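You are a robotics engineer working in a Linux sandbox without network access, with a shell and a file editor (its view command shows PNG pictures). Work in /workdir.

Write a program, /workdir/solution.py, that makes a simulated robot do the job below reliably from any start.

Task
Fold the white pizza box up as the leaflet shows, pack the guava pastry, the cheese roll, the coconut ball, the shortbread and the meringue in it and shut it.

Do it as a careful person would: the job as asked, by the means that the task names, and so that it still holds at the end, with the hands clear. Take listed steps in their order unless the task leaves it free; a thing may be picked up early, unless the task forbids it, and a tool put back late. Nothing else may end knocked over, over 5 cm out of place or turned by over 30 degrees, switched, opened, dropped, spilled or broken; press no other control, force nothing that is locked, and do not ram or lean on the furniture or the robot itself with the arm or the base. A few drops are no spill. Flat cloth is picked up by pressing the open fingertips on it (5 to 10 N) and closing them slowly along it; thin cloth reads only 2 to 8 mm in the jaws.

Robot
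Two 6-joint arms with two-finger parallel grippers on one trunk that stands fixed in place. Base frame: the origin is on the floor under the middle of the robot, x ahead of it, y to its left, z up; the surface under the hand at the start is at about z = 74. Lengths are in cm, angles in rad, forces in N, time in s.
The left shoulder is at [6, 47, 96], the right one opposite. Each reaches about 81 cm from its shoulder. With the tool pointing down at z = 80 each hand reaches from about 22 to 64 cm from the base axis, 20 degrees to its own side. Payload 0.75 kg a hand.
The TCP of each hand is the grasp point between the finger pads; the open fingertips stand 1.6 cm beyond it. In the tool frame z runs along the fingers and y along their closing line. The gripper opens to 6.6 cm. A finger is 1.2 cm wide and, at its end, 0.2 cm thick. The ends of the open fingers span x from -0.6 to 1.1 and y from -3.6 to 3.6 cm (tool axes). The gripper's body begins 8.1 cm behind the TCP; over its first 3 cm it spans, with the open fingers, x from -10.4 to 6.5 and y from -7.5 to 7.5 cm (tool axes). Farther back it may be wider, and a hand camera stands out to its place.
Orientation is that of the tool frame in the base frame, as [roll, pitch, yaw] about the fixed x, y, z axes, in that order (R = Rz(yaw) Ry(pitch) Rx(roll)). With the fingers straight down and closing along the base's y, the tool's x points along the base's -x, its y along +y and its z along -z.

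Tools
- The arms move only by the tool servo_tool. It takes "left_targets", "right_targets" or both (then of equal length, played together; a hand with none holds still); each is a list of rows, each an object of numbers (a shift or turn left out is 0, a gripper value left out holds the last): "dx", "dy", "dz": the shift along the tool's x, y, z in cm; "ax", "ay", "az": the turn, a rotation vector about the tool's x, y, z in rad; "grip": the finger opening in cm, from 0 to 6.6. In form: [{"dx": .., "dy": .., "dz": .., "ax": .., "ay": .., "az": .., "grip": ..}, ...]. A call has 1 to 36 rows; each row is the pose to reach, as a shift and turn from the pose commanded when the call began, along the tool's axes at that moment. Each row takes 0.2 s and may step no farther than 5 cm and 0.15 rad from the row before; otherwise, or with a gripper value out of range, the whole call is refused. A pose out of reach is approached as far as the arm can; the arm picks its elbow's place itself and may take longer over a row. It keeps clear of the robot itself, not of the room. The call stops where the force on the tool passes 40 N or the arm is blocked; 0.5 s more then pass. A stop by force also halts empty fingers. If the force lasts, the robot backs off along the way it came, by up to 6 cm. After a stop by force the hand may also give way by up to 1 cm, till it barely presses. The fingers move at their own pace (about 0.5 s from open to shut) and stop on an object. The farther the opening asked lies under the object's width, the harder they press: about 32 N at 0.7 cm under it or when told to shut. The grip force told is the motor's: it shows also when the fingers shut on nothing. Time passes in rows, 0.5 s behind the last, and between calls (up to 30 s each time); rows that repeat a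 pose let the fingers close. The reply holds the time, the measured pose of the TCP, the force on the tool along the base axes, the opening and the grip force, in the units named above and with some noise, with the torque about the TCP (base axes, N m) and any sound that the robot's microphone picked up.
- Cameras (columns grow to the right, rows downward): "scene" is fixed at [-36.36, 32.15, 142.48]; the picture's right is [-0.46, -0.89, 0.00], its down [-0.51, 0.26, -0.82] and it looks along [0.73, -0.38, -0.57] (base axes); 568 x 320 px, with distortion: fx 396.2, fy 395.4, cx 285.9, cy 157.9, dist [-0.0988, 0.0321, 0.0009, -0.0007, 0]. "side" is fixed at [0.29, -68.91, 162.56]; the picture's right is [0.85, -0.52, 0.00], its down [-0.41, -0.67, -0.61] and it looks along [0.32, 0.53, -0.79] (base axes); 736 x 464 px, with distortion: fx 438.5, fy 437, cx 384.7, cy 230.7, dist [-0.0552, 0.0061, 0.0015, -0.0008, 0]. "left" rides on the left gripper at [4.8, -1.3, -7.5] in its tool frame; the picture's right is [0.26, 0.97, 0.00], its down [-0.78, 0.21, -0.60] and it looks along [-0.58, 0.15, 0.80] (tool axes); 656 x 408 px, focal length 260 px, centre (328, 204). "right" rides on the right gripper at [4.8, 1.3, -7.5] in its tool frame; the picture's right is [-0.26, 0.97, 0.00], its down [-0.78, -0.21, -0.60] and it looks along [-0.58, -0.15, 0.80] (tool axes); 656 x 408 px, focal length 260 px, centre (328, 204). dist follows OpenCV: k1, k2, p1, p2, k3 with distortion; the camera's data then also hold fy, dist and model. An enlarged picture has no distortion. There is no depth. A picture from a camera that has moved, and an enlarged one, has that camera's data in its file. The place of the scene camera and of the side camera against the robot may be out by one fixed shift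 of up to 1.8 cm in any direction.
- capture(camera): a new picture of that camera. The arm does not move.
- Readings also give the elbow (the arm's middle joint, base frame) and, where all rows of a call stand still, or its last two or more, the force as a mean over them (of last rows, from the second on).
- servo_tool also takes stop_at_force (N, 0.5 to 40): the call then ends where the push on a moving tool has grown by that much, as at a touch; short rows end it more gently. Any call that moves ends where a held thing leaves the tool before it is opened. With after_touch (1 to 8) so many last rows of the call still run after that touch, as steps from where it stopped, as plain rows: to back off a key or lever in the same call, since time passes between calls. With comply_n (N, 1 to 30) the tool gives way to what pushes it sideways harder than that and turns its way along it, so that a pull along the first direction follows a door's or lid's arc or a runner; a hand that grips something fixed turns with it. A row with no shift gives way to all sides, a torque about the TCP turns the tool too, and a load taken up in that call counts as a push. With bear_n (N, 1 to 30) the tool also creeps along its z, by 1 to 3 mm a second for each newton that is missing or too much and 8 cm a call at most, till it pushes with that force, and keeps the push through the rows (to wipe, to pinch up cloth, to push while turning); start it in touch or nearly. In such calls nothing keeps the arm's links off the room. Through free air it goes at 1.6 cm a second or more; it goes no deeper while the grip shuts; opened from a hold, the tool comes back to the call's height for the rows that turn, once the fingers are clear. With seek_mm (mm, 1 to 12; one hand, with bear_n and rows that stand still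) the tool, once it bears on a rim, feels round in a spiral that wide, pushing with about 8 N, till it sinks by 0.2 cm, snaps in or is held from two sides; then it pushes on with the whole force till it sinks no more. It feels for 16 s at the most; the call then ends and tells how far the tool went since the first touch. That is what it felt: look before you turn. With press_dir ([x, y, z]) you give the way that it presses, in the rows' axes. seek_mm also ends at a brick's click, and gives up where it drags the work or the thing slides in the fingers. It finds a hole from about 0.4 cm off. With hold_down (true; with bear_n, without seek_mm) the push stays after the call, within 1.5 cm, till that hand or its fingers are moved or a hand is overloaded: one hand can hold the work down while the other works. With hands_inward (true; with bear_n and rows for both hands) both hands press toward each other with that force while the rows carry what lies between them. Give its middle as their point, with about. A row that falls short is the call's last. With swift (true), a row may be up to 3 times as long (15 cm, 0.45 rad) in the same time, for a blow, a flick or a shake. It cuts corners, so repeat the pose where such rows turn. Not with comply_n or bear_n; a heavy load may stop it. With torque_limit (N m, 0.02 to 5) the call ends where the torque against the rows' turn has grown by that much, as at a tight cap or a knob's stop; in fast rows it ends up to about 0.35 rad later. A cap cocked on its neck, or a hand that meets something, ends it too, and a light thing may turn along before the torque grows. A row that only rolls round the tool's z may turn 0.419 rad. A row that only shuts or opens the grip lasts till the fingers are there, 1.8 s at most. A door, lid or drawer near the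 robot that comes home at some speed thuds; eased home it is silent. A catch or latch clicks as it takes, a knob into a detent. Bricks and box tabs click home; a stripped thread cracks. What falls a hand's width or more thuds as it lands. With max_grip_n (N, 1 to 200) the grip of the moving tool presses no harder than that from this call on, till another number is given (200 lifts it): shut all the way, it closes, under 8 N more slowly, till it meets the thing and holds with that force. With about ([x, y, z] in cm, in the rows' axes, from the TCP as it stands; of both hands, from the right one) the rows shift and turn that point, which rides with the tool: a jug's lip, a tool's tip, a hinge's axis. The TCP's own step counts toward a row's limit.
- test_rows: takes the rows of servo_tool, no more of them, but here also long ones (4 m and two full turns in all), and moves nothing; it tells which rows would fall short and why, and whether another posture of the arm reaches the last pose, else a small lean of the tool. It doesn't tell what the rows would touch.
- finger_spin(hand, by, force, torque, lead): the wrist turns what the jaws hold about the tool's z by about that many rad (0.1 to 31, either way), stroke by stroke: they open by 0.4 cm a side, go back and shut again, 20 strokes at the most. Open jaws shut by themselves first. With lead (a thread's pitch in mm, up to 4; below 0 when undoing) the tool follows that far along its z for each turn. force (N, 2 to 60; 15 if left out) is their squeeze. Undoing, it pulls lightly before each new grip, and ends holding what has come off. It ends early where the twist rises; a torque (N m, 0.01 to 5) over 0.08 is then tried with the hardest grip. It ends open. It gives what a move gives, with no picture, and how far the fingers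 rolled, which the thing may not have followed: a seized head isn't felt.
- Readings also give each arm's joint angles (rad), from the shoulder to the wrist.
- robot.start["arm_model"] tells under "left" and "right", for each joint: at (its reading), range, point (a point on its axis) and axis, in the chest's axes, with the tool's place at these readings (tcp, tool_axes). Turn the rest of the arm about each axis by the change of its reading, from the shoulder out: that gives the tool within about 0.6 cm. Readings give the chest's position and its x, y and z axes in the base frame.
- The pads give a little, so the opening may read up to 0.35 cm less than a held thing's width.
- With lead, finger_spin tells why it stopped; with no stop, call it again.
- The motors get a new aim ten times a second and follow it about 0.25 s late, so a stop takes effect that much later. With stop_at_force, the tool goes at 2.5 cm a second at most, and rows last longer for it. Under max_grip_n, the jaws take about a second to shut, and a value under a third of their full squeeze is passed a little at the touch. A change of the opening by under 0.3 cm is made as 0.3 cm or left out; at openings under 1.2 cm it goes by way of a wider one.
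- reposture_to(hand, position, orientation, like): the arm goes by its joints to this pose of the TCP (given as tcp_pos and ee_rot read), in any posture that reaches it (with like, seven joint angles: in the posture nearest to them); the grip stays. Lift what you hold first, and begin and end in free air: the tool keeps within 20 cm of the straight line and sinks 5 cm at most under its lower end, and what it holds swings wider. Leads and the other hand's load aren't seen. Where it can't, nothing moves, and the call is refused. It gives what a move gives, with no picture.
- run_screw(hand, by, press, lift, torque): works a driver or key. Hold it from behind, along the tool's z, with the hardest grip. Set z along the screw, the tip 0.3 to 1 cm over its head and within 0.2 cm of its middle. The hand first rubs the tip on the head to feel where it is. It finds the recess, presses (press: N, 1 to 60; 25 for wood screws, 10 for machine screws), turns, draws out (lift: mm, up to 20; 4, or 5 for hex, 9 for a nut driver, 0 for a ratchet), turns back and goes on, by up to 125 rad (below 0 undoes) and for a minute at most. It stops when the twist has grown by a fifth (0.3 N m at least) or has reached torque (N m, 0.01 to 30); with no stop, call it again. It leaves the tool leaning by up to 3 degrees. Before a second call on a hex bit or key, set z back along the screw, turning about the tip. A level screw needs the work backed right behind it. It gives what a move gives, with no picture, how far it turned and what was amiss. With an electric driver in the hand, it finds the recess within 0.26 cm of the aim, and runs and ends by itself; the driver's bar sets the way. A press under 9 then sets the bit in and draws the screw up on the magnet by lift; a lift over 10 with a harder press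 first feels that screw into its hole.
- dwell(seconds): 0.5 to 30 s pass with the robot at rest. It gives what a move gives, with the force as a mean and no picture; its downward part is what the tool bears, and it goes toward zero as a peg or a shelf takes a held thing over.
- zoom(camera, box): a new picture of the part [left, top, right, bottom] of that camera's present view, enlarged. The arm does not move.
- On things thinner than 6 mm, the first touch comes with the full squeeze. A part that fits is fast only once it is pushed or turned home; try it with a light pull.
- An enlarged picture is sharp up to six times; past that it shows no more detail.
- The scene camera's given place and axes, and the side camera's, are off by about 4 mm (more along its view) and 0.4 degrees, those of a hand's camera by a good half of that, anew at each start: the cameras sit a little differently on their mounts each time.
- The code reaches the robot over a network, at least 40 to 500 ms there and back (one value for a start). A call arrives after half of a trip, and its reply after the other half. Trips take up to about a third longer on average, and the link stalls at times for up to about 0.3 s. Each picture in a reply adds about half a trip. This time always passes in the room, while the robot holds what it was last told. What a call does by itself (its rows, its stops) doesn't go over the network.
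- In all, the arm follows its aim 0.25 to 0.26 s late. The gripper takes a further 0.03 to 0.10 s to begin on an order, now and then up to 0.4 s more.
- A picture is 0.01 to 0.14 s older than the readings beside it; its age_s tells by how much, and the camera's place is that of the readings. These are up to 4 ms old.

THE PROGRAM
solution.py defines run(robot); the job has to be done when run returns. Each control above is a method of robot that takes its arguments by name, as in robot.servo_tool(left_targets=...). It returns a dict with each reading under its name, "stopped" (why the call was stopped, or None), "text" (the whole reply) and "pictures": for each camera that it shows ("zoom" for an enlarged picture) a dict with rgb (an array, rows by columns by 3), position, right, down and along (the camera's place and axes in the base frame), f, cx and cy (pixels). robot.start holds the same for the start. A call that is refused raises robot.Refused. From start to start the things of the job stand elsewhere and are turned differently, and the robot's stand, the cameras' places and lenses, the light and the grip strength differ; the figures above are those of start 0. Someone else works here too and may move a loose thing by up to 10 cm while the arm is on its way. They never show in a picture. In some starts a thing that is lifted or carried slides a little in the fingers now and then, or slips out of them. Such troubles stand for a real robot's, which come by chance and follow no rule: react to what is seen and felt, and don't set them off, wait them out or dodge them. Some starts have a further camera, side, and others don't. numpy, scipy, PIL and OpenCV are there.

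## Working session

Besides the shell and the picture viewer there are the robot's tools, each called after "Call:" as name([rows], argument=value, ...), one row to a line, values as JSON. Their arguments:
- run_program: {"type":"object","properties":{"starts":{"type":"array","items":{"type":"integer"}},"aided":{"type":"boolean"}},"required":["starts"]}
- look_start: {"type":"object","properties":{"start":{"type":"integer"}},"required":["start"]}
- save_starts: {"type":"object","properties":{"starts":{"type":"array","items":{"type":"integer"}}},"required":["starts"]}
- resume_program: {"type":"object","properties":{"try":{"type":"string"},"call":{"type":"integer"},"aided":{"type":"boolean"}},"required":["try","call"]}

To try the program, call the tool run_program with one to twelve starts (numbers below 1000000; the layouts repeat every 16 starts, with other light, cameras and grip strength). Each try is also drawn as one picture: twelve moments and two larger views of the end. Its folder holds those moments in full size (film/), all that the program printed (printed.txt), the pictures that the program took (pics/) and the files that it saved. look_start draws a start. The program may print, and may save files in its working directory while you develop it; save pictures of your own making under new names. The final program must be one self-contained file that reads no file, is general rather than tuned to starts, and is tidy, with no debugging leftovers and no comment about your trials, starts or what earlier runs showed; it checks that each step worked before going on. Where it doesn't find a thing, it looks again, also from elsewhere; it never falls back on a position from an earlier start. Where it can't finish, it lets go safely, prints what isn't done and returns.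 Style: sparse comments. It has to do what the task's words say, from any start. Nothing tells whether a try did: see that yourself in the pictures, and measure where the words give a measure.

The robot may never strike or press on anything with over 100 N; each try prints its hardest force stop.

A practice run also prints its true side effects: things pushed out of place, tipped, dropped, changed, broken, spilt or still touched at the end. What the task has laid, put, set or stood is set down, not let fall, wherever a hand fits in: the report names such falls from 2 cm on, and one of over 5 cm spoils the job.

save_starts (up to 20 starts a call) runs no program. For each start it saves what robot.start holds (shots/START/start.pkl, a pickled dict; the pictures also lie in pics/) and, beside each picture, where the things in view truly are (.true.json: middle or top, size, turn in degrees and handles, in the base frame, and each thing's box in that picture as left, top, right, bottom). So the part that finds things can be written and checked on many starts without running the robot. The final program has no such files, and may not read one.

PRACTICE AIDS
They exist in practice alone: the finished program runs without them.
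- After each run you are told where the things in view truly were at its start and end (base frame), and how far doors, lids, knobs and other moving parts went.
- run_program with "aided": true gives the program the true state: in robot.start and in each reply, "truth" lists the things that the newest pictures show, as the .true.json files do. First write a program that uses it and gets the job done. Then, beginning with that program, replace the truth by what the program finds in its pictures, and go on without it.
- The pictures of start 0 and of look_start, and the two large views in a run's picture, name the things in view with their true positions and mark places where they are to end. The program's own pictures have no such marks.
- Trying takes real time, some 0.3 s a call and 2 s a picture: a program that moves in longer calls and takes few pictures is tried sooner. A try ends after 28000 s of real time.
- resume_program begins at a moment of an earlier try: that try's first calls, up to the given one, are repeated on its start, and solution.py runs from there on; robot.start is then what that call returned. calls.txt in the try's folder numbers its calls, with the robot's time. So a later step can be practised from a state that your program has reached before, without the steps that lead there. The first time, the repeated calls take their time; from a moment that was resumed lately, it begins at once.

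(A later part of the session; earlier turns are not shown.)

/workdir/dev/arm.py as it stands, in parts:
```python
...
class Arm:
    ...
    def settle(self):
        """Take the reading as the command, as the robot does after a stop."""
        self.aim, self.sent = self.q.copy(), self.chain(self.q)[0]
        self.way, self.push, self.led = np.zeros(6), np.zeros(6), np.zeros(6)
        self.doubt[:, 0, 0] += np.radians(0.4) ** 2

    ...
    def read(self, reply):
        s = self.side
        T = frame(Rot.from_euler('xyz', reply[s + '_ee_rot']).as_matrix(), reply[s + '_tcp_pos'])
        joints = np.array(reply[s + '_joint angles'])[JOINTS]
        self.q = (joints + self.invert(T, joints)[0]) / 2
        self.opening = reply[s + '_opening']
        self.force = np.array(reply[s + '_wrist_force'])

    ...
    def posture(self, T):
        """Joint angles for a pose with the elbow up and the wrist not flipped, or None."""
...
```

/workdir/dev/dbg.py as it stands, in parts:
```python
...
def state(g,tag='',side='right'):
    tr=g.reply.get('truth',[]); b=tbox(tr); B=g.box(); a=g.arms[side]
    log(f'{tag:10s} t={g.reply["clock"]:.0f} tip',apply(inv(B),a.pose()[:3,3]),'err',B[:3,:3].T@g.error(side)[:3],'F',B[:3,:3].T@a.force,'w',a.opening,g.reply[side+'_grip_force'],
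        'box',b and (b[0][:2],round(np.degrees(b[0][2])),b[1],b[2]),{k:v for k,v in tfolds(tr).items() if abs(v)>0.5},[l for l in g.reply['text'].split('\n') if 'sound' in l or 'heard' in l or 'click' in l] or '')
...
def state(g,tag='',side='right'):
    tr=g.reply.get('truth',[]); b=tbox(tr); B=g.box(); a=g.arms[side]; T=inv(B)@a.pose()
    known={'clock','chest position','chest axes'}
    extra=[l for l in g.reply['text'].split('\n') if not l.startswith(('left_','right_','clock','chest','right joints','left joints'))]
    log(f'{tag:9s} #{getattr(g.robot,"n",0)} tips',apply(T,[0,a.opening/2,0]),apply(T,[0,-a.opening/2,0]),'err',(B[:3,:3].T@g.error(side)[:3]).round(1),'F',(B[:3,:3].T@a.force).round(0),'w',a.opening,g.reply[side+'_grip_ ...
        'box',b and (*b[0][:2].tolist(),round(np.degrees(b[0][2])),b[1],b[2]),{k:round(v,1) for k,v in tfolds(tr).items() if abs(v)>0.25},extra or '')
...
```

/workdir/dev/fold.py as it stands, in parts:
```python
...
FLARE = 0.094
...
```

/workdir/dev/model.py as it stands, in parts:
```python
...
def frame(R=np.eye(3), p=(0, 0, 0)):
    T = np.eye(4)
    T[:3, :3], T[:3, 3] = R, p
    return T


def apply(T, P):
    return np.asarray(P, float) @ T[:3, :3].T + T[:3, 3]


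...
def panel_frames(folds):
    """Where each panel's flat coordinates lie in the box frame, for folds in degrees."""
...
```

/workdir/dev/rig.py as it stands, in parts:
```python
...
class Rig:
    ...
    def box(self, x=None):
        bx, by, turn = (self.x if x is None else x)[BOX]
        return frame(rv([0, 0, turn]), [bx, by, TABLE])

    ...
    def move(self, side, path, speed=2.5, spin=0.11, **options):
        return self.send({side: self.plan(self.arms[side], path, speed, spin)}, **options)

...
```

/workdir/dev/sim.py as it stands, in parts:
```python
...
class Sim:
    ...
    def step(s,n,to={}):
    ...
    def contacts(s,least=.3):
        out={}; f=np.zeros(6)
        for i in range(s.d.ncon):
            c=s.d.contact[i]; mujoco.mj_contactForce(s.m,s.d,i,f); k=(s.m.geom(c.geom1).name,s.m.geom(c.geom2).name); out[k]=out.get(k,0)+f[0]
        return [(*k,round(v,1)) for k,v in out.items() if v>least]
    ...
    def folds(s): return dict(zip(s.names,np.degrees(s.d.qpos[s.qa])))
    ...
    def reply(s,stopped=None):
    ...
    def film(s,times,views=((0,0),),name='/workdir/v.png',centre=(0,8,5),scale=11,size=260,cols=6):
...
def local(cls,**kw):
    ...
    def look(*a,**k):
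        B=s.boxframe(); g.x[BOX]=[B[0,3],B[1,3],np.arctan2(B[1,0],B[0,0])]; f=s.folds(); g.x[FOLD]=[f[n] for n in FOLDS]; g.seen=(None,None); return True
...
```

```bash
cd /workdir; cat dev/sim.py dev/dbg.py dev/tracing.py dev/util.py; cat exp/t6.py exp/roll.py exp/roll2.py; cat solution.py; cat dev/last.sh last.sh 2>/dev/null; ls; ls tries | tail -5; nproc; free -g
```

```text
"""Local stand-in built from my own measurements; for designing motions only."""
import mujoco, pickle, copy
from arm import *
from util import truth as layout_truth
def fmt(v): return ' '.join(f'{x:.6g}' for x in np.ravel(v))
def quat(R): q=Rot.from_matrix(R).as_quat(); return fmt(np.r_[q[3],q[:3]])
FING=[(x,y,z) for z,xs,ys in((1.6,(-.21,.8),(0,.2)),(-3.4,(-1.96,1.79),(.47,2.4)),(-5,(-2.4,2.1),(.62,3.0)),(-8,(-2.4,2.0),(.9,3.0))) for x in xs for y in ys]
class Refused(Exception): pass
class Sim:
    Refused=Refused
    def __init__(s,start=11,box=(39.5,-35,0),rest={},k=.8,mu=.62,mut=.45,muc=.45,kear=None,klid=None,extra='',soft=.5):
        st=pickle.load(open(f'/workdir/shots/{start}/start.pkl','rb')); s.start=st
        s.arms={a:Arm(a,st) for a in('left','right')}
        meshes=''.join(f'<mesh name="{n}" vertex="{fmt([[x/100,y/100,z/100] for x,y in v[3] for z in(-.14,.14)])}"/>' for n,v in PANELS.items())
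        meshes+=''.join(f'<mesh name="f{g}" vertex="{fmt(np.array(FING)*[1,g,1]/100)}"/>' for g in(1,-1))
        s.k={}
        def panel(n):
            par,pt,way,poly=PANELS[n]; j='<freejoint name="box"/>'
            if par:
                a=np.array(poly); on=a[abs((a-pt)@way)<.12]; ln=np.ptp(on@[way[1],-way[0]])
                s.k[n]=kk=(kear if kear and 'ear' in n else klid if klid and n in('back','lid') else k*ln/18.8)*0.573
                j=f'<joint name="{n}" pos="{fmt([pt[0]/100,pt[1]/100,0])}" axis="{way[1]} {-way[0]} 0" stiffness="{kk}" damping="{kk*.02}" armature="4e-4" range="-.6 2.356" frictionloss="{kk*.02}" solreffriction="0.004 1"/>'
            pos=f'pos="{box[0]/100} {box[1]/100} 0.7414" quat="{quat(rv([0,0,np.radians(box[2])]))}"' if not par else ''
            return f'<body name="{n}" {pos}>{j}<geom name="{n}" type="mesh" mesh="{n}" density="1800" friction="{muc}" contype="1" conaffinity="3"/>'+''.join(panel(c) for c in PANELS if PANELS[c][0]==n)+'</body>'
        def armxml(a):
            A=s.arms[a]; x=''
            for i in range(6):
                K=STIFFNESS[i]/100; J=[.3,.8,.6,.1,.3,.02][i]
                x+=f'<body gravcomp="1"><inertial pos="{fmt(A.point[i]/100)}" mass=".05" diaginertia="1e-4 1e-4 1e-4"/><joint name="{a}{i}" pos="{fmt(A.point[i]/100)}" axis="{fmt(A.axis[i])}" ref="{A.at[i]}" armature="{J}" damping="{2*np.sqrt(K*J)*1.2}" frictionloss="{K*A.band[i]*.8}" solreffriction="0.004 1" solimpfriction=".99 .99 .001"/>'
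            c=f'contype="2" conaffinity="7" priority="1" friction="{mu}"'
            x+=f'<body name="{a}hand" gravcomp="1" pos="{fmt(A.home[:3,3]/100)}" quat="{quat(A.home[:3,:3])}"><geom name="{a}palm" type="box" size=".0645 .075 .015" pos="0.0 0 -.096" mass=".3" {c}/><geom name="{a}cam" type="box" size=".015 .022 .015" pos=".055 0 -.085" mass=".01" {c}/><geom name="{a}back" type="box" size=".035 .035 .06" pos="0 0 -.17" mass=".01" {c}/>'
            for g in(1,-1): x+=f'<body name="{a}f{g}" gravcomp="1"><joint name="{a}f{g}" type="slide" axis="0 {g} 0" armature=".5" damping="80" frictionloss=".5"/><geom name="{a}f{g}" type="mesh" mesh="f{g}" mass=".05" {c}/></body>'
            return x+'</body>'*7
        xml=f'''<mujoco><compiler angle="radian"/><option timestep="0.001" gravity="0 0 -1" integrator="implicitfast" cone="elliptic" impratio="10"><flag multiccd="enable"/></option>
<default><geom solref="0.004 1" solimp=".95 .99 .001"/></default><asset>{meshes}</asset><worldbody><geom name="table" type="plane" size="2 2 .1" pos="0 0 .74" priority="2" friction="{mut}" contype="4" conaffinity="3"/>
<geom name="platform" type="box" size=".15 .7 .04" pos="0.01 0 .87" contype="4" conaffinity="3"/>{extra}{panel('base')}{armxml('left')}{armxml('right')}</worldbody>
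<contact>{''.join(f'<exclude body1="{a}f1" body2="{a}f-1"/>' for a in s.arms)}</contact><equality>{''.join(f'<joint joint1="{a}f1" joint2="{a}f-1" solref="0.003 1" solimp=".99 .99 .001"/>' for a in s.arms)}</equality></mujoco>'''
        s.m=m=mujoco.MjModel.from_xml_string(xml); s.d=d=mujoco.MjData(m)
        s.names=[n for n in PANELS if n!='base']; s.qa=np.array([m.joint(n).qposadr[0] for n in s.names])
        s.ji=np.array([m.joint(n).id for n in s.names]); s.k0=m.jnt_stiffness[s.ji].copy(); s.soft=soft; s.hook=None
        s.peak=np.array([np.radians(rest[n]/.6+16.5) if rest.get(n) else np.radians(16.5) for n in s.names])
        d.qpos[s.qa]=[np.radians(rest.get(n,0)) for n in s.names]
        s.J={a:(np.array([m.joint(f'{a}{i}').qposadr[0] for i in range(6)]),np.array([m.joint(f'{a}{i}').dofadr[0] for i in range(6)])) for a in s.arms}
        s.G={a:(np.array([m.joint(f'{a}f{g}').qposadr[0] for g in(1,-1)]),np.array([m.joint(f'{a}f{g}').dofadr[0] for g in(1,-1)])) for a in s.arms}
        s.cmd={}; s.grip={}; s.gcur={}; s.gmax={}; s.gf={}; s.tau={}; s.T={}
        for a,A in s.arms.items():
            d.qpos[s.J[a][0]]=A.q; d.qpos[s.G[a][0]]=.033; s.cmd[a]=A.q.copy(); s.grip[a]=s.gcur[a]=6.6; s.gmax[a]=32; s.T[a]=A.chain(A.q)[0]
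        s.n=0; s.frames=[]; s.touch={}; s.locked=False; s.step(100)
    def put(s,a,q):
        s.d.qpos[s.J[a][0]]=q; s.cmd[a]=q.copy(); s.T[a]=s.arms[a].chain(q)[0]
    def step(s,n,to={}):
        m,d=s.m,s.d; q0={a:s.cmd[a].copy() for a in to}
        for i in range(n//2):
            for a in s.arms:
                if a in to: s.cmd[a]=q0[a]+(to[a]-q0[a])*(2*i+2)/n
                s.tau[a]=d.qfrc_applied[s.J[a][1]]=STIFFNESS/100*(s.cmd[a]-d.qpos[s.J[a][0]])
                s.gcur[a]+=min(.026,max(-.026,s.grip[a]-s.gcur[a]))
                s.gf[a]=f=min(32,max(-s.gmax[a],46*(s.gcur[a]-200*d.qpos[s.G[a][0][0]]))); d.qfrc_applied[s.G[a][1]]=f
            if i%5==0:
                s.peak=np.maximum(s.peak,np.minimum(2.36,d.qpos[s.qa]))
                m.qpos_spring[s.qa]=.6*(s.peak-np.radians(16.5)); m.jnt_stiffness[s.ji]=s.k0*(1-s.soft*np.clip((s.peak-np.radians(16.5))/np.radians(15),0,1))
            mujoco.mj_step(m,d,2)
            if s.hook and i%50==49: s.hook(s)
        for c in s.contacts():
            if any(k in c[0]+c[1] for k in('palm','cam','tback','platform')) or('left' in c[0]+c[1] and 'right' in c[0]+c[1]): s.touch[c[:2]]=max(s.touch.get(c[:2],0),c[2])
        s.frames.append((d.time,d.qpos.copy()))
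    def contacts(s,least=.3):
        out={}; f=np.zeros(6)
        for i in range(s.d.ncon):
            c=s.d.contact[i]; mujoco.mj_contactForce(s.m,s.d,i,f); k=(s.m.geom(c.geom1).name,s.m.geom(c.geom2).name); out[k]=out.get(k,0)+f[0]
        return [(*k,round(v,1)) for k,v in out.items() if v>least]
    def forces(s,geom):
        B=s.boxframe(); f=np.zeros(6); out={}
        for i in range(s.d.ncon):
            c=s.d.contact[i]; n=(s.m.geom(c.geom1).name,s.m.geom(c.geom2).name)
            if geom in n:
                mujoco.mj_contactForce(s.m,s.d,i,f); w=B[:3,:3].T@(c.frame.reshape(3,3).T@f[:3])*(1 if n[0]==geom else -1); o=n[1] if n[0]==geom else n[0]
                if f[0]>.05: e=out.setdefault(o,[np.zeros(3),np.zeros(3),0,np.zeros(3)]); e[0]+=w; e[1]+=apply(inv(B),c.pos*100)*f[0]; e[2]+=f[0]; e[3]+=B[:3,:3].T@c.frame[:3]*(1 if n[0]==geom else -1)*f[0]
        return {o:(e[0],e[1]/e[2],e[3]/e[2]) for o,e in out.items()}
    def folds(s): return dict(zip(s.names,np.degrees(s.d.qpos[s.qa])))
    def boxframe(s):
        b=s.d.body('base'); return frame(b.xmat.reshape(3,3).copy(),b.xpos*100)@frame(p=[0,0,-.14])
    def wrench(s,a):
        J=s.arms[a].chain(s.d.qpos[s.J[a][0]])[1]*np.array([.01]*3+[1]*3)[:,None]; return -np.linalg.solve(J.T,s.tau[a])
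    def reply(s,stopped=None):
        r={'stopped':stopped,'text':stopped or '','clock':s.d.time,'pictures':{}}
        for a,A in s.arms.items():
            q=s.d.qpos[s.J[a][0]]; T=A.chain(q)[0]; w=s.wrench(a)
            r.update({a+'_tcp_pos':T[:3,3],a+'_ee_rot':Rot.from_matrix(T[:3,:3]).as_euler('xyz'),a+'_joint angles':np.insert(q,2,0),a+'_wrist_force':w[:3],a+'_ft_torque':w[3:],a+'_opening':round(200*s.d.qpos[s.G[a][0][0]],2),a+'_grip_force':round(max(0,-s.gf[a]),1)})
        B=s.boxframe(); r['truth']=[{'name':'white pizza box','centre':np.round(B[:3,3]+[0,0,.14],1).tolist(),'yaw':np.degrees(np.arctan2(B[1,0],B[0,0]))+180,'tilt':round(np.degrees(np.arccos(min(1,B[2,2]))))}]
        from dbg import NAMES
        f=s.folds(); r['truth']+=[{'name':'white pizza box '+k,'now':float(f[v])} for k,v in NAMES.items()]
        return r
    def dwell(s,seconds): s.step(int(seconds*1000)); return s.reply()
    def servo_tool(s,left_targets=None,right_targets=None,max_grip_n=None,**kw):
        s.n+=1; rows={a:r for a,r in(('left',left_targets),('right',right_targets)) if r}; T0={a:s.T[a] for a in rows}
        for a in rows:
            if max_grip_n: s.gmax[a]=min(32,max_grip_n)
            P=[frame()]+[frame(rv([r['ax'],r['ay'],r['az']]),[r['dx'],r['dy'],r['dz']]) for r in rows[a]]
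            for p,q in zip(P,P[1:]):
                e=gap(p,q)
                if np.linalg.norm(e[:3])>5 or np.linalg.norm(e[3:])>.15 or len(P)>37: raise Refused(str(e))
        for k in range(len(next(iter(rows.values())))):
            to={}
            for a in rows:
                r=rows[a][k]; s.T[a]=T0[a]@frame(rv([r['ax'],r['ay'],r['az']]),[r['dx'],r['dy'],r['dz']]); to[a]=s.arms[a].invert(s.T[a],s.cmd[a])[0]; s.grip[a]=r['grip']
            s.step(200,to)
            for a in rows:
                J=s.arms[a].chain(s.d.qpos[s.J[a][0]])[1]*np.array([.01]*3+[1]*3)[:,None]
                if np.linalg.norm(np.linalg.solve(J.T,s.tau[a]-(s.m.dof_damping*s.d.qvel)[s.J[a][1]])[:3])>45:
                    for b in rows: s.put(b,s.d.qpos[s.J[b][0]].copy())
                    s.step(400); return s.reply('force limit')
        s.step(400); return s.reply()
    def film(s,times,views=((0,0),),name='/workdir/v.png',centre=(0,8,5),scale=11,size=260,cols=6):
        d=mujoco.MjData(s.m); tiles=[]; ts=np.array([f[0] for f in s.frames]); B0=None
        for t in times:
            d.qpos[:]=s.frames[abs(ts-t).argmin()][1]; mujoco.mj_kinematics(s.m,d); b=d.body('base')
            if B0 is None: B0=frame(rv([0,0,np.arctan2(b.xmat[3],b.xmat[0])]),[*(b.xpos[:2]*100),74])
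            for az,el in views:
                im=np.full((size,size,3),255,np.uint8); R=rv([0,0,np.radians(az)])@rv([0,np.radians(el),0]); ex,ey=R[:,1]*-1,-R[:,2]
                px=lambda P:(np.c_[(P-centre)@ex,(P-centre)@ey]*scale*8+size*4).astype(np.int32)
                if el==0: cv2.line(im,(0,int(size/2+centre[2]*scale)),(size,int(size/2+centre[2]*scale)),(0,160,160))
                def body(n,P,col):
                    b=d.body(n); cv2.polylines(im,[cv2.convexHull(px(apply(inv(B0)@frame(b.xmat.reshape(3,3),b.xpos*100),P)))],True,col,1,cv2.LINE_AA,3)
                for n,v in PANELS.items(): body(n,[[x,y,z] for x,y in v[3] for z in(-.14,.14)],(200,120,0) if 'ear' in n else (170,170,170) if 'side' in n else (0,150,0) if 'wing' in n else (0,0,0))
                for a,col in(('right',(220,0,0)),('left',(0,0,220))):
                    for g in(1,-1): body(f'{a}f{g}',np.array(FING)*[1,g,1],col)
                    body(a+'hand',[[x,y,z] for x in(-6.45,6.45) for y in(-7.5,7.5) for z in(-11.1,-8.1)],col)
                cv2.putText(im,f'{t:.1f}',(3,12),0,.4,(0,0,0)); im[-1]=im[:,-1]=0; tiles.append(im)
        while len(tiles)%cols: tiles.append(tiles[0]*0+255)
        cv2.imwrite(name,np.vstack([np.hstack(tiles[i:i+cols]) for i in range(0,len(tiles),cols)])[...,::-1])
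def local(cls,**kw):
    import dbg
    dbg.LOG=__import__('sys').stdout; dbg.save=lambda g:None
    s=Sim(**kw); s.start=dict(s.start,**s.reply()); g=cls(s)
    from rig import BOX,FOLD,FOLDS
    def look(*a,**k):
        B=s.boxframe(); g.x[BOX]=[B[0,3],B[1,3],np.arctan2(B[1,0],B[0,0])]; f=s.folds(); g.x[FOLD]=[f[n] for n in FOLDS]; g.seen=(None,None); return True
    g.look=g.see=look; look(); g.room=np.full((170,320),50.); g.table_edge=15.; g.robot=s; return s,g
from rig import *
import pickle
from PIL import Image
np.set_printoptions(precision=2,suppress=True,linewidth=200)
NAMES={'front wall':'front','wall top':'top','inner wall':'inner','back wall':'back','lid':'lid','lid flap':'flap','left side':'side+','right side':'side-','left front ear':'fear+','right front ear':'fear-','left back ear':'bear+','right back ear':'bear-','left lid wing':'wing+','right lid wing':'wing-'}
def tbox(truth):
    for t in truth:
        if t['name']=='white pizza box': return np.array([*t['centre'][:2],np.radians((t['yaw']%360)-180)]),t['centre'][2],t['tilt']
    return None
def tfolds(truth): return {NAMES[t['name'][16:]]:t['now'] for t in truth if 'now' in t and t['name'][16:] in NAMES}
def draw(view,pose,folds={},k=1):
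    im=cv2.resize(view.rgb,None,fx=k,fy=k,interpolation=cv2.INTER_CUBIC)
    idx,loc,uv,n,kind=visible_edges(view,pose,folds)
    for p,c in zip(uv,kind): cv2.circle(im,(int((p[0]+.5)*k*8-4),int((p[1]+.5)*k*8-4)),6,[(255,0,0),(0,0,255),(255,0,255)][c],-1,cv2.LINE_AA,3)
    return im
LOG=None
def log(*a):
    global LOG
    LOG=LOG or open('log.txt','w')
    print(*a,file=LOG,flush=True)
def state(g,tag='',side='right'):
    tr=g.reply.get('truth',[]); b=tbox(tr); B=g.box(); a=g.arms[side]
    log(f'{tag:10s} t={g.reply["clock"]:.0f} tip',apply(inv(B),a.pose()[:3,3]),'err',B[:3,:3].T@g.error(side)[:3],'F',B[:3,:3].T@a.force,'w',a.opening,g.reply[side+'_grip_force'],
        'box',b and (b[0][:2],round(np.degrees(b[0][2])),b[1],b[2]),{k:v for k,v in tfolds(tr).items() if abs(v)>0.5},[l for l in g.reply['text'].split('\n') if 'sound' in l or 'heard' in l or 'click' in l] or '')
def snap(g,cam,at,half=16,name=None):
    v=View(g.robot.start['pictures'][cam]) if not hasattr(g,'cams') else g.cams[cam]
    p=apply(g.box(),at); u=v.project(v.pose,p); r=v.K[0,0]*half/np.linalg.norm(p-v.pose[:3,3]); ry=r*v.h/v.w
    return g.robot.zoom(camera=cam,box=[int(max(0,u[0]-r)),int(max(0,u[1]-ry)),int(min(v.w,u[0]+r)),int(min(v.h,u[1]+ry))])
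def hand(g,p,yaw=0,tilt=(0,0,0)):
    return g.box()@frame(rv(np.radians(tilt))@rv([0,0,np.radians(yaw)])@DOWN,p)
def calibrate(g,truth):
    g.x[BOX]=tbox(truth)[0]
    for k,(p,yaw,tilt) in enumerate((([0,-4,18],0,(0,0,0)),([-2,-12,12],90,(0,0,0)),([-6,0,8],90,(10,25,0)),([4,8,9],-90,(-15,-15,0)),([-4,-4,8],0,(0,0,0)))):
        g.travel('right',hand(g,p,yaw,tilt),6.6)
        v=g.picture('right')
        if k==0: log('mount',g.fit_mount('right',v),g.x[6:9])
        ok=g.look('right',v); f=g.seen[1]
        log(ok,f['count'],round(f['share'],2),round(f['surprise'],1),'dq',np.degrees(g.x[:6]),g.x[6:9],g.x[14:15],g.x[BOX],'qerr',np.degrees(g.arms['right'].q-g.arms['right'].aim),g.arms['right'].way,g.error('right')[:3])

class Counted:
    def __init__(s,robot,n=0): s._r=robot; s.n=n; s.start=robot.start; s.Refused=robot.Refused
    def __getattr__(s,k):
        f=getattr(s._r,k)
        def call(**kw):
            s.n+=1
            return f(**kw)
        return call
def ckpt(g,name):
    d={k:v for k,v in g.__dict__.items() if k not in('robot','seen')}
    d.setdefault('cams',{c:View(p) for c,p in g.robot.start['pictures'].items() if c in CAM})
    pickle.dump((g.robot.n,d),open(f'ck_{name}.pkl','wb')); log('CKPT',name,'call',g.robot.n)
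def restore(robot,run,name,cls=None):
    import glob
    n,d=pickle.load(open(glob.glob(f'/workdir/runs/{run}*/ck_{name}.pkl')[0],'rb'))
    cls=cls or Rig; g=cls.__new__(cls); g.__dict__.update(d); g.robot=Counted(robot,n); g.store(g.x,g.P); return g
def state(g,tag='',side='right'):
    tr=g.reply.get('truth',[]); b=tbox(tr); B=g.box(); a=g.arms[side]; T=inv(B)@a.pose()
    known={'clock','chest position','chest axes'}
    extra=[l for l in g.reply['text'].split('\n') if not l.startswith(('left_','right_','clock','chest','right joints','left joints'))]
    log(f'{tag:9s} #{getattr(g.robot,"n",0)} tips',apply(T,[0,a.opening/2,0]),apply(T,[0,-a.opening/2,0]),'err',(B[:3,:3].T@g.error(side)[:3]).round(1),'F',(B[:3,:3].T@a.force).round(0),'w',a.opening,g.reply[side+'_grip_force'],
        'box',b and (*b[0][:2].tolist(),round(np.degrees(b[0][2])),b[1],b[2]),{k:round(v,1) for k,v in tfolds(tr).items() if abs(v)>0.25},extra or '')
def state(g,tag='',side='right'):
    tr=g.reply.get('truth',[]); b=tbox(tr); B=g.box(); a=g.arms[side]; T=inv(B)@a.pose()
    extra=[l[:70] for l in g.reply['text'].split('\n') if not l.startswith(('left_','right_','clock','chest','right joints','left joints','stops so far'))]
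    log(f'{tag:9s} #{getattr(g.robot,"n",0)} t{g.reply["clock"]:.0f} tips',apply(T,[0.,a.opening/2,0]),apply(T,[0.,-a.opening/2,0]),'err',(B[:3,:3].T@g.error(side)[:3]).round(1),'F',(B[:3,:3].T@a.force).round(0),'w',a.opening,g.reply[side+'_grip_force'],
        'box',b and (*b[0][:2].tolist(),round(np.degrees(b[0][2])),b[1],b[2]),{k:round(v,1) for k,v in tfolds(tr).items() if abs(v)>0.25},extra or '')
def pinch(g,c,u,a,w,back=0.5,z=0.28,grip=None,yaw=None,roll=0):
    """inner tip 'back' behind crease point c, outward direction u, tilt a"""
    u=np.array([*u,0.]); R=rv(np.cross(u,UP)*np.radians(a))
    p=np.array([*c,z])-back*u+R@u*w/2
    yaw=(0 if abs(u[1])>0.5 else 90) if yaw is None else yaw
    return g.box()@frame(R@rv(u*np.radians(roll))@rv([0,0,np.radians(yaw)])@DOWN,p),w if grip is None else grip
def sync(g):
    b=tbox(g.reply.get('truth',[]))
    if b: g.x[BOX][:2]=b[0][:2]+g.off if hasattr(g,'off') else b[0][:2]
    if b and abs(g.x[BOX][2]-b[0][2])>0.01: g.x[BOX][2]=b[0][2]
def fold(g,n): return tfolds(g.reply.get('truth',[])).get(n,np.nan)
_state=state
def state(g,tag='',side='right'):
    _state(g,tag,side); save(g)
def save(g):
    if not hasattr(g,'cams'): g.cams={c:View(p) for c,p in g.robot.start['pictures'].items() if c in CAM}
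    for v in g.cams.values(): v.rgb=None
    d={k:v for k,v in g.__dict__.items() if k not in('robot','seen','trace','reply')}
    pickle.dump((g.robot.n,d),open(f'ck_{g.robot.n}.pkl','wb'))
_restore=restore
def restore(robot,run,name,cls=None):
    g=_restore(robot,run,name,cls); g.reply=robot.start; return g
def corner(L,th):
    t=np.radians(th); return np.array([L*np.cos(t)+0.14*np.sin(t),0.14+L*np.sin(t)-0.14*np.cos(t)])
def stuck(L,d,th0,phi0,th):
    I=np.array([-d,0.28]); p=np.radians(phi0); s=(corner(L,th0)-I)@[-np.sin(p),np.cos(p)]
    v=corner(L,th)-I; phi=np.arctan2(v[1],v[0])-np.arcsin(s/np.linalg.norm(v))
    return np.degrees(phi),np.sqrt(v@v-s*s)-0.094*max(s,0)
SPOT={'side+':((11.15,0),(1,0),4.8),'side-':((-11.15,0),(-1,0),4.8),'wing+':((10.65,-25),(1,0),4.05),'wing-':((-10.65,-25),(-1,0),4.05),'flap':((0,-32.78),(0,-1),4.12),'inner':((0,15.14),(0,1),4.58)}
def restore(robot,run,name,cls=None):
    g=_restore(robot,run,name,cls); g.reply=robot.start
    for a in g.arms.values():
        if not hasattr(a,'push'): a.push=np.zeros(6); a.led=np.zeros(6)
    return g
DATA=[]
def rec(g,side='right'):
    a=g.arms[side]
    DATA.append((a.aim+a.led+a.bias+a.band*a.way,a.q,a.force,np.array(g.reply[side+'_ft_torque']),a.chain(a.q)[1],a.way.copy(),a.push,g.reply['stopped']))
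    pickle.dump(DATA,open('data.pkl','wb'))

def _state(g,tag='',side='right'):
    tr=g.reply.get('truth',[]); b=tbox(tr); B=g.box(); a=g.arms[side]; T=inv(B)@a.pose()
    extra=[l[:110] for l in g.reply['text'].split('\n') if l and not l.startswith(('left_','right_','clock','chest','right joints','left joints','stops so far'))]
    f=lambda v,n=1:'('+' '.join(f'{x:.{n}f}' for x in v)+')'
    log(f'{tag:9s} #{getattr(g.robot,"n",0)} t{g.reply["clock"]:.0f} {side[0]}',f(apply(T,[0.,a.opening/2,0])),f(apply(T,[0.,-a.opening/2,0])),'e'+f(B[:3,:3].T@g.error(side)[:3]),'F'+f(B[:3,:3].T@a.force,0),f'w{a.opening:.2f}/{g.reply[side+"_grip_force"]:.0f}',
        'box'+f([*b[0][:2],np.degrees(b[0][2]),b[1]-74.1,b[2]]) if b else '',' '.join(f'{k}={v:.0f}' for k,v in tfolds(tr).items() if abs(v)>2),*extra)
from dbg import *
import dbg
def traced(cls):
    class T(cls):
        def note(s,tag,side='right'): dbg._state(s,tag,side); s.keep()
        def keep(s):
            if isinstance(s.robot,Counted):
                d={k:v for k,v in s.__dict__.items() if k not in('robot','seen','reply','shots')}
                pickle.dump((s.robot.n,d),open(f'ck_{s.robot.n}.pkl','wb'))
        def best_fit(s,side,view,guesses,*a):
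            x0=s.x.copy(); P0=s.P.copy(); ok=super().best_fit(side,view,guesses,*a); f=s.seen[1]; tr=s.reply.get('truth',[]); b=tbox(tr); tf=tfolds(tr)
            if f:
                fo=dict(zip(FOLDS,f['x'][FOLD])); e=f['x'][BOX]-b[0] if b else np.zeros(3)
                log(f'   {"ok" if ok else "NO"} {side[0]} #{s.robot.n} n{f["count"]} s{f["share"]:.2f} u{f["surprise"]:.0f} at({f["x"][BOX][0]:.1f} {f["x"][BOX][1]:.1f} {np.degrees(f["x"][BOX][2]):.1f}) off({e[0]:.1f} {e[1]:.1f} {np.degrees(e[2]):.1f})',' '.join(f'{k}={v:.0f}'+(f'!{tf[k]:.0f}' if k in tf and abs(tf[k]-v)>3 else '') for k,v in fo.items() if abs(v-x0[FOLD][FOLDS.index(k)])>1.5 or P0[FOLD,FOLD][FOLDS.index(k)].max()>9 or abs(tf.get(k,v)-v)>3))
            else: log('   NO fit')
            pickle.dump(dict(side=side,rgb=cv2.imencode('.jpg',view.rgb,[cv2.IMWRITE_JPEG_QUALITY,97])[1],K=view.K,x=x0,P=P0,q=s.arms[side].q,w=s.arms[side].opening,truth=tr,guesses=guesses),open(f'look_{s.robot.n}.pkl','wb'))
            return ok
    return T
def guard(f):
    import traceback; t=time.time(); log('begin',time.strftime('%T'))
    try: f()
    except Exception: log(traceback.format_exc()[-900:])
    log('end',time.strftime('%T'),round(time.time()-t),'cpu',round(time.process_time()))
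import json,glob,pickle
import numpy as np, cv2
from PIL import Image
def project(pic,P):
    d=np.asarray(P,float)-np.asarray(pic['position'])
    z=d@np.asarray(pic['along']); z=np.where(z>1e-3,z,1e-3)
    x=d@np.asarray(pic['right'])/z; y=d@np.asarray(pic['down'])/z
    if pic.get('dist') is not None:
        k1,k2,p1,p2,k3=pic['dist']; r=np.minimum(x*x+y*y,2.5); g=1+k1*r+k2*r*r+k3*r**3
        x,y=x*g+2*p1*x*y+p2*(r+2*x*x), y*g+p1*(r+2*y*y)+2*p2*x*y
    return np.stack([pic['cx']+pic['f']*x,pic['cy']+pic.get('fy',pic['f'])*y],-1)
def truth(s):
    T={}
    for f in glob.glob(f'/workdir/shots/{s}/pics/*.true.json'):
        for t in json.load(open(f))['things']: T[t['name']]=t
    return T
def start(s): return pickle.load(open(f'/workdir/shots/{s}/start.pkl','rb'))
def loadpic(base):
    p=json.load(open(base+'.json')); p={k:(np.array(v) if isinstance(v,list) else v) for k,v in p.items()}
    p['rgb']=np.array(Image.open(base+'.png').convert('RGB')); return p
def boxpose(T):
    b=T['white pizza box']; 
    return np.array(b['centre'][:2]),np.radians(b['yaw']-180)
def rectify(pic,c,th,xr,yr,res,z=74.3,off=-0.5):
    # picture: columns = -Y (box), rows = -X (box)
    X,Y=np.meshgrid(np.arange(xr[1],xr[0],-res),np.arange(yr[1],yr[0],-res),indexing='ij')
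    P=np.stack([c[0]+X*np.cos(th)-Y*np.sin(th),c[1]+X*np.sin(th)+Y*np.cos(th),X*0+z],-1)
    uv=(project(pic,P)+off).astype(np.float32)
    return cv2.remap(pic['rgb'],uv[...,0],uv[...,1],cv2.INTER_CUBIC)
import sys; sys.path[:0]=['/workdir/dev']
import dbg,sim,time
from tracing import *
from fold import *
s,g=sim.local(traced(Folder),box=(41,-29,0),rest={'side+':67,'side-':67,'fear+':62,'fear-':62,'bear+':62,'bear-':62})
g.crease('top',60); g.note('done'); T0=s.d.time
g.flatten(); g.see(); g.note('done'); T1=s.d.time
g.crease('front',40,90); print(s.touch)
s.film(list(np.linspace(T0+2,T1,12))+list(np.linspace(T1+2,s.d.time,12)),centre=(0,10,5),scale=12,size=260,cols=6)
import sys; sys.path[:0]=['/workdir/dev']
import dbg,sim,time
from dbg import *
from fold import *
def rollpose(B,al,fold,t,ell,down,X=0,gapw=0,lift=0,inward=0):
    F=panel_frames({'front':al,'top':fold/2,'inner':fold/2})
    tip=apply(F['inner'],[X,15.14+ell,-.14])+lift*UP
    R=rv([-np.radians(t),0,0]); a=R@[0,1,0]; b=R@UP
    pts=np.vstack([apply(F['front'],[[X,y,-.14] for y in np.linspace(9.65,14.45,20)]),apply(F['top'],[[X,14.45,-.14],[X,15.14,-.14]]),apply(F['inner'],[[X,15.14,-.14]])])-tip
    bb=pts@b; aa=(pts@a-FLARE*np.maximum(bb,0))[bb>min(-.7,bb.max()-.01)]
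    w=min(6.6,aa.max()+gapw); force=B[:3,:3]@(-down*UP-[0,inward,0])
    return B@frame(R@DOWN,tip+a*w/2),w,np.r_[force,np.cross(B[:3,:3]@(-a*w/2),force)]
def trial(show=False,ell=3.8,down=12,t0=42,side=77,ear=68,err=(0,0,0),aexp=1,t1=200,inward=0,**kw):
    s,g=sim.local(Rig,rest={'side+':side,'side-':side,'fear+':ear,'fear-':ear,'bear+':ear,'bear-':ear,'front':45,'top':44,'inner':44},**kw)
    s.step(500); g.look(); f=g.folds; B=g.box()@frame(p=err); al0=f['front']; fo0=f['top']+f['inner']
    q=g.arms['right'].posture(rollpose(B,al0,fo0,t0,ell,0,lift=2,gapw=1)[0]); s.put('right',q); g.arms['right'].read(s.reply()); g.arms['right'].settle()
    T0=s.d.time
    g.move('right',[rollpose(B,al0,fo0,t0,ell,0,gapw=1)],1)
    for u in np.linspace(0,1,9)[1:] if show else [1]:
        path=[]
        for v in (np.linspace(u-.125,u,4)[1:] if show else np.linspace(0,1,25)[1:]):
            tot=al0+fo0+v*(270-al0-fo0); al=al0+(90-al0)*np.clip((v-.1)/.55,0,1)**aexp; t=np.interp(tot,[t1,262],[t0,0])
            path.append(rollpose(B,al,tot-al,t,ell,down*min(1,v*4)*np.interp(v,[.7,1],[1,.3]),gapw=max(0,1-v*6)-.3*(v>.95),inward=inward*(.1<v<.7)))
        g.move('right',path,2,.14)
        if show: state(g,f'{u:.2f}'); print('     ',[c for c in s.contacts(1) if 'table' not in c[:2]])
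    if show: s.film(np.linspace(T0,s.d.time,12),centre=(0,10,5),scale=15,size=300,cols=4)
    f=s.folds(); return [round(f[n]) for n in('front','top','inner','side+','side-','fear+','fear-')],g.reply['stopped'],s.touch
if __name__=='__main__': print(trial(True))
import sys; sys.path[:0]=['/workdir/dev']
import dbg,sim,time
from dbg import *
from fold import *
def rollpose(B,al,fold,t,over,down,X=0,gapw=0,back=0,inward=0,squeeze=0):
    F=panel_frames({'front':al,'top':fold/2,'inner':fold/2})
    R=rv([-np.radians(t),0,0]); a=R@[0,1,0]; b=R@UP
    E=apply(F['inner'],[X,19.72,-.14]); C=apply(F['top'],[[X,14.45,-.14],[X,15.14,-.14]])
    bt=max(min(E@b,(C@b).min())-over, (1.0-E[2])/b[2]+E@b-.0) if t<20 else min(E@b,(C@b).min())-over
    ai=E@a+FLARE*(E@b-bt); ao=(C@a-FLARE*(C@b-bt)).max()
    w=min(6.6,ao-ai+gapw); force=B[:3,:3]@(-down*UP-[0,inward,0])
    return B@frame(R@DOWN,np.array([X,0,0])+a*(ai+ao)/2+b*(bt+back)),max(0,w-squeeze),np.r_[force,0,0,0]
def trial(show=False,over=1.3,down=4,t0=55,side=77,ear=68,err=(0,0,0),t1=200,inward=2,squeeze=0.,a0=150,a1=225,**kw):
    s,g=sim.local(Rig,rest={'side+':side,'side-':side,'fear+':ear,'fear-':ear,'bear+':ear,'bear-':ear,'front':45,'top':44,'inner':44},**kw)
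    s.step(500); g.look(); f=g.folds; B=g.box()@frame(p=err); al0=f['front']; fo0=f['top']+f['inner']
    q=g.arms['right'].posture(rollpose(B,al0,fo0,t0,over,0,back=4,gapw=1.2)[0]); s.put('right',q); g.arms['right'].read(s.reply()); g.arms['right'].settle()
    T0=s.d.time
    g.move('right',[rollpose(B,al0,fo0,t0,over,0,gapw=1.2)],1)
    for u in np.linspace(0,1,9)[1:] if show else [1]:
        path=[]
        for v in (np.linspace(u-.125,u,4)[1:] if show else np.linspace(0,1,25)[1:]):
            tot=al0+fo0+v*(270-al0-fo0); al=np.interp(tot,[a0,a1],[al0,90]); t=np.interp(tot,[t1,262],[t0,0])
            path.append(rollpose(B,al,tot-al,t,over,down*min(1,v*4),gapw=max(0,1.2-v*4),squeeze=squeeze*(v>.3)+.3*(v>.95),inward=inward*(.1<v<.7)))
        g.move('right',path,2,.14)
        if show: state(g,f'{u:.2f}'); print('     ',[c for c in s.contacts(1) if 'table' not in c[:2]])
    if show: s.film(np.linspace(T0,s.d.time,12),centre=(0,10,5),scale=15,size=300,cols=4)
    f=s.folds(); return [round(f[n]) for n in('front','top','inner','side+','side-','fear+','fear-')],g.reply['stopped'],s.touch
if __name__=='__main__': print(trial(True))
import sys; sys.path[:0]=['/workdir/dev','/workdir/exp']
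from tracing import *
from pry2 import *
def run(robot):
    g=traced(Pry2)(Counted(robot))
    def go():
        g.survey()
        Ns=[3,4,5,6,4,7]; k=int(g.x[BOX][0]*7)%6
        for i,n in enumerate(('side+','wing+','inner','flap','side-','wing-')):
            point,way,_=FLAPS[n]
            def needs(box):
                S=Stance(box,point,way); return [('right',S(1.2,-2,WIDE)[0]),('right',S(1.2,-2,WIDE,lift=7)[0]),('right',S(1.2,48,6)[0])]
            log('---',n)
            if not g.make_room(BENCH,needs): log('no room'); continue
            g.stand_over('right',lambda:g.stance(n)(1.2,0,WIDE,lift=7)[0])
            peak=g.pry2(n,d=1.5,N=Ns[(i+k)%6],inward=4,stages=((6,12,18,24),(30,36,42,48)))
            g.note('up'); g.see('right',n,[25,12,0])
    guard(go)
cd /workdir; d=$(ls -d runs/* | tail -1); echo $d; date +%T; grep -v '^True\|^mount' $d/log.txt | cut -c1-${1:-260}
all_scene.png
dev
exp
pics
runs
shots
solution.py
start0
v.png
2
               total        used        free      shared  buff/cache   available
Mem:               3           0           3           0           0           3
Swap:              0           0           0ls: cannot access 'tries': No such file or directory
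```

```bash
cd /workdir/exp; cat > roll3.py <<'EOF'
import sys; sys.path[:0]=['/workdir/dev']
import dbg,sim,time
from dbg import *
from fold import *
def rollpose(B,al,top,inner,t,ell,down,X=0,gapw=0,lift=0,inward=0):
    F=panel_frames({'front':al,'top':top,'inner':inner})
    tip=apply(F['inner'],[X,15.14+ell,-.14])+lift*UP
    R=rv([-np.radians(t),0,0]); a=R@[0,1,0]; b=R@UP
    pts=np.vstack([apply(F['front'],[[X,y,-.14] for y in np.linspace(9.65,14.45,20)]),apply(F['top'],[[X,14.45,-.14],[X,15.14,-.14]]),apply(F['inner'],[[X,15.14,-.14]])])-tip
    bb=pts@b; aa=(pts@a-FLARE*np.maximum(bb,0))[bb>min(-.7,bb.max()-.01)]
    w=min(6.6,aa.max()+gapw); force=B[:3,:3]@(-down*UP-[0,inward,0])
    return B@frame(R@DOWN,tip+a*w/2),w,np.r_[force,np.cross(B[:3,:3]@(-a*w/2),force)]
def trial(show=False,ell=3.8,down=12,t0=42,side=67,ear=62,err=(0,0,0),aexp=1,t1=200,inward=0,st=(50,70,20),**kw):
    s,g=sim.local(Rig,rest={'side+':side,'side-':side,'fear+':ear,'fear-':ear,'bear+':ear,'bear-':ear,'front':st[0],'top':st[1],'inner':st[2]},**kw)
    s.step(500); g.look(); f=g.folds; B=g.box()@frame(p=err); al0=f['front']; to0,in0=f['top'],f['inner']; fo0=to0+in0
    if show: print({k:round(v) for k,v in f.items()})
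    q=g.arms['right'].posture(rollpose(B,al0,to0,in0,t0,ell,0,lift=2,gapw=1)[0]); s.put('right',q); g.arms['right'].read(s.reply()); g.arms['right'].settle()
    T0=s.d.time
    g.move('right',[rollpose(B,al0,to0,in0,t0,ell,0,gapw=1)],1)
    for u in np.linspace(0,1,9)[1:] if show else [1]:
        path=[]
        for v in (np.linspace(u-.125,u,4)[1:] if show else np.linspace(0,1,25)[1:]):
            tot=al0+fo0+v*(270-al0-fo0); al=al0+(90-al0)*np.clip((v-.1)/.55,0,1)**aexp; t=np.interp(tot,[t1,262],[t0,0]); k=(tot-al-fo0)/(180-fo0)
            path.append(rollpose(B,al,to0+k*(90-to0),in0+k*(90-in0),t,ell,down*min(1,v*4)*np.interp(v,[.7,1],[1,.3]),gapw=max(0,1-v*6)-.3*(v>.95),inward=inward*(.1<v<.7)))
        g.move('right',path,2,.14)
        if show: state(g,f'{u:.2f}'); print('     ',[c for c in s.contacts(1) if 'table' not in c[:2]])
    if show: s.film(np.linspace(T0,s.d.time,12),centre=(0,10,5),scale=15,size=300,cols=4)
    f=s.folds(); return [round(f[n]) for n in('front','top','inner','side+','side-','fear+','fear-')],g.reply['stopped'],s.touch
if __name__=='__main__': print(trial(True))
EOF
time python roll3.py | cut -c1-260
```

```text
{'front': 48, 'top': 68, 'inner': 18, 'back': 0, 'lid': 0, 'flap': 0, 'side+': 69, 'fear+': 72, 'bear+': 62, 'wing+': 0, 'side-': 69, 'fear-': 72, 'bear-': 62, 'wing-': 0}
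0.12      #2 t3 r (-0.1 12.9 3.0) (-0.1 9.3 6.2) e(-0.1 0.1 -0.2) F(11 14 1) w4.84/1 box(39.5 -34.7 -0.0 0.0 0.0) front=52 top=75 inner=25 side+=71 side-=71 fear+=90 fear-=90 bear+=62 bear-=62
      [('inner', 'fear+', np.float64(2.1)), ('inner', 'fear-', np.float64(2.1)), ('inner', 'rightf-1', np.float64(4.3))]
0.25      #3 t4 r (-0.1 11.6 2.6) (-0.1 8.1 5.8) e(-0.1 0.2 -0.0) F(10 12 10) w4.73/4 box(39.5 -34.7 -0.0 0.0 0.0) front=63 top=78 inner=26 side+=76 side-=76 fear+=111 fear-=111 bear+=62 bear-=62
      [('inner', 'fear+', np.float64(5.7)), ('inner', 'fear-', np.float64(5.7)), ('inner', 'rightf-1', np.float64(12.4))]
0.38      #4 t5 r (-0.1 10.7 1.9) (-0.1 7.0 5.3) e(-0.1 0.0 0.3) F(4 8 19) w4.95/7 box(39.5 -34.7 -0.0 0.0 0.0) front=75 top=79 inner=26 side+=85 side-=85 fear+=130 fear-=130 bear+=62 bear-=62
      [('inner', 'fear+', np.float64(8.9)), ('inner', 'fear-', np.float64(8.9)), ('inner', 'rightf-1', np.float64(19.3))]
0.50      #5 t6 r (-0.0 10.7 1.6) (-0.1 6.7 5.1) e(-0.1 0.4 1.1) F(3 10 25) w5.23/10 box(39.5 -34.7 -0.0 0.0 0.0) front=78 top=79 inner=26 side+=88 side-=88 fear+=135 fear-=135 bear+=62 bear-=62
      [('inner', 'fear+', np.float64(12.5)), ('inner', 'fear-', np.float64(12.5)), ('inner', 'rightf-1', np.float64(28.1))]
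0.62      #6 t8 r (0.1 11.0 2.6) (0.1 6.8 4.9) e(0.1 0.8 2.0) F(-2 7 40) w4.78/11 box(39.5 -34.7 -0.1 0.0 0.0) front=77 top=82 inner=26 side+=92 side-=92 fear+=134 fear-=134 bear+=62 bear-=62
      [('inner', 'fear+', np.float64(19.0)), ('inner', 'fear-', np.float64(19.0)), ('inner', 'rightf-1', np.float64(42.8)), ('back', 'bear+', np.float64(5.2)), ('back', 'bear-', np.float64(5.2))]
0.75      #7 t8 r (0.1 11.2 3.2) (0.1 7.3 5.2) e(0.0 0.0 0.0) F(-3 -1 4) w4.32/1 box(39.6 -34.7 -0.1 0.0 0.0) front=70 top=82 inner=26 side+=87 side-=87 fear+=124 fear-=124 bear+=62 bear-=62 force limit
      [('inner', 'fear+', np.float64(3.9)), ('inner', 'fear-', np.float64(3.9)), ('inner', 'rightf-1', np.float64(8.9))]
0.88      #8 t9 r (0.1 11.2 4.0) (0.1 7.9 5.0) e(0.0 0.0 0.0) F(-6 -5 2) w3.47/21 box(39.6 -34.8 -0.0 0.1 0.0) front=68 top=80 inner=35 side+=92 side-=92 fear+=122 fear-=122 bear+=62 bear-=62 force limit
      [('front', 'rightf1', np.float64(22.3)), ('inner', 'fear+', np.float64(7.5)), ('inner', 'fear-', np.float64(7.5)), ('inner', 'rightf-1', np.float64(22.4)), ('back', 'bear+', np.float64(2.6)), ('back', 'bear-', np.float64(2.6))]
1.00      #9 t10 r (0.2 11.3 5.1) (0.3 9.5 5.3) e(0.0 0.0 0.0) F(-3 -1 4) w1.72/0 box(39.6 -35.6 -0.2 0.0 0.0) front=58 top=80 inner=25 side+=82 side-=82 fear+=94 fear-=93 bear+=62 bear-=62 force limit
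      [('inner', 'rightf-1', np.float64(1.3))]
([58, 80, 25, 82, 82, 94, 93], 'force limit', {})
real	0m3.203s
user	0m2.850s
sys	0m0.202s
```

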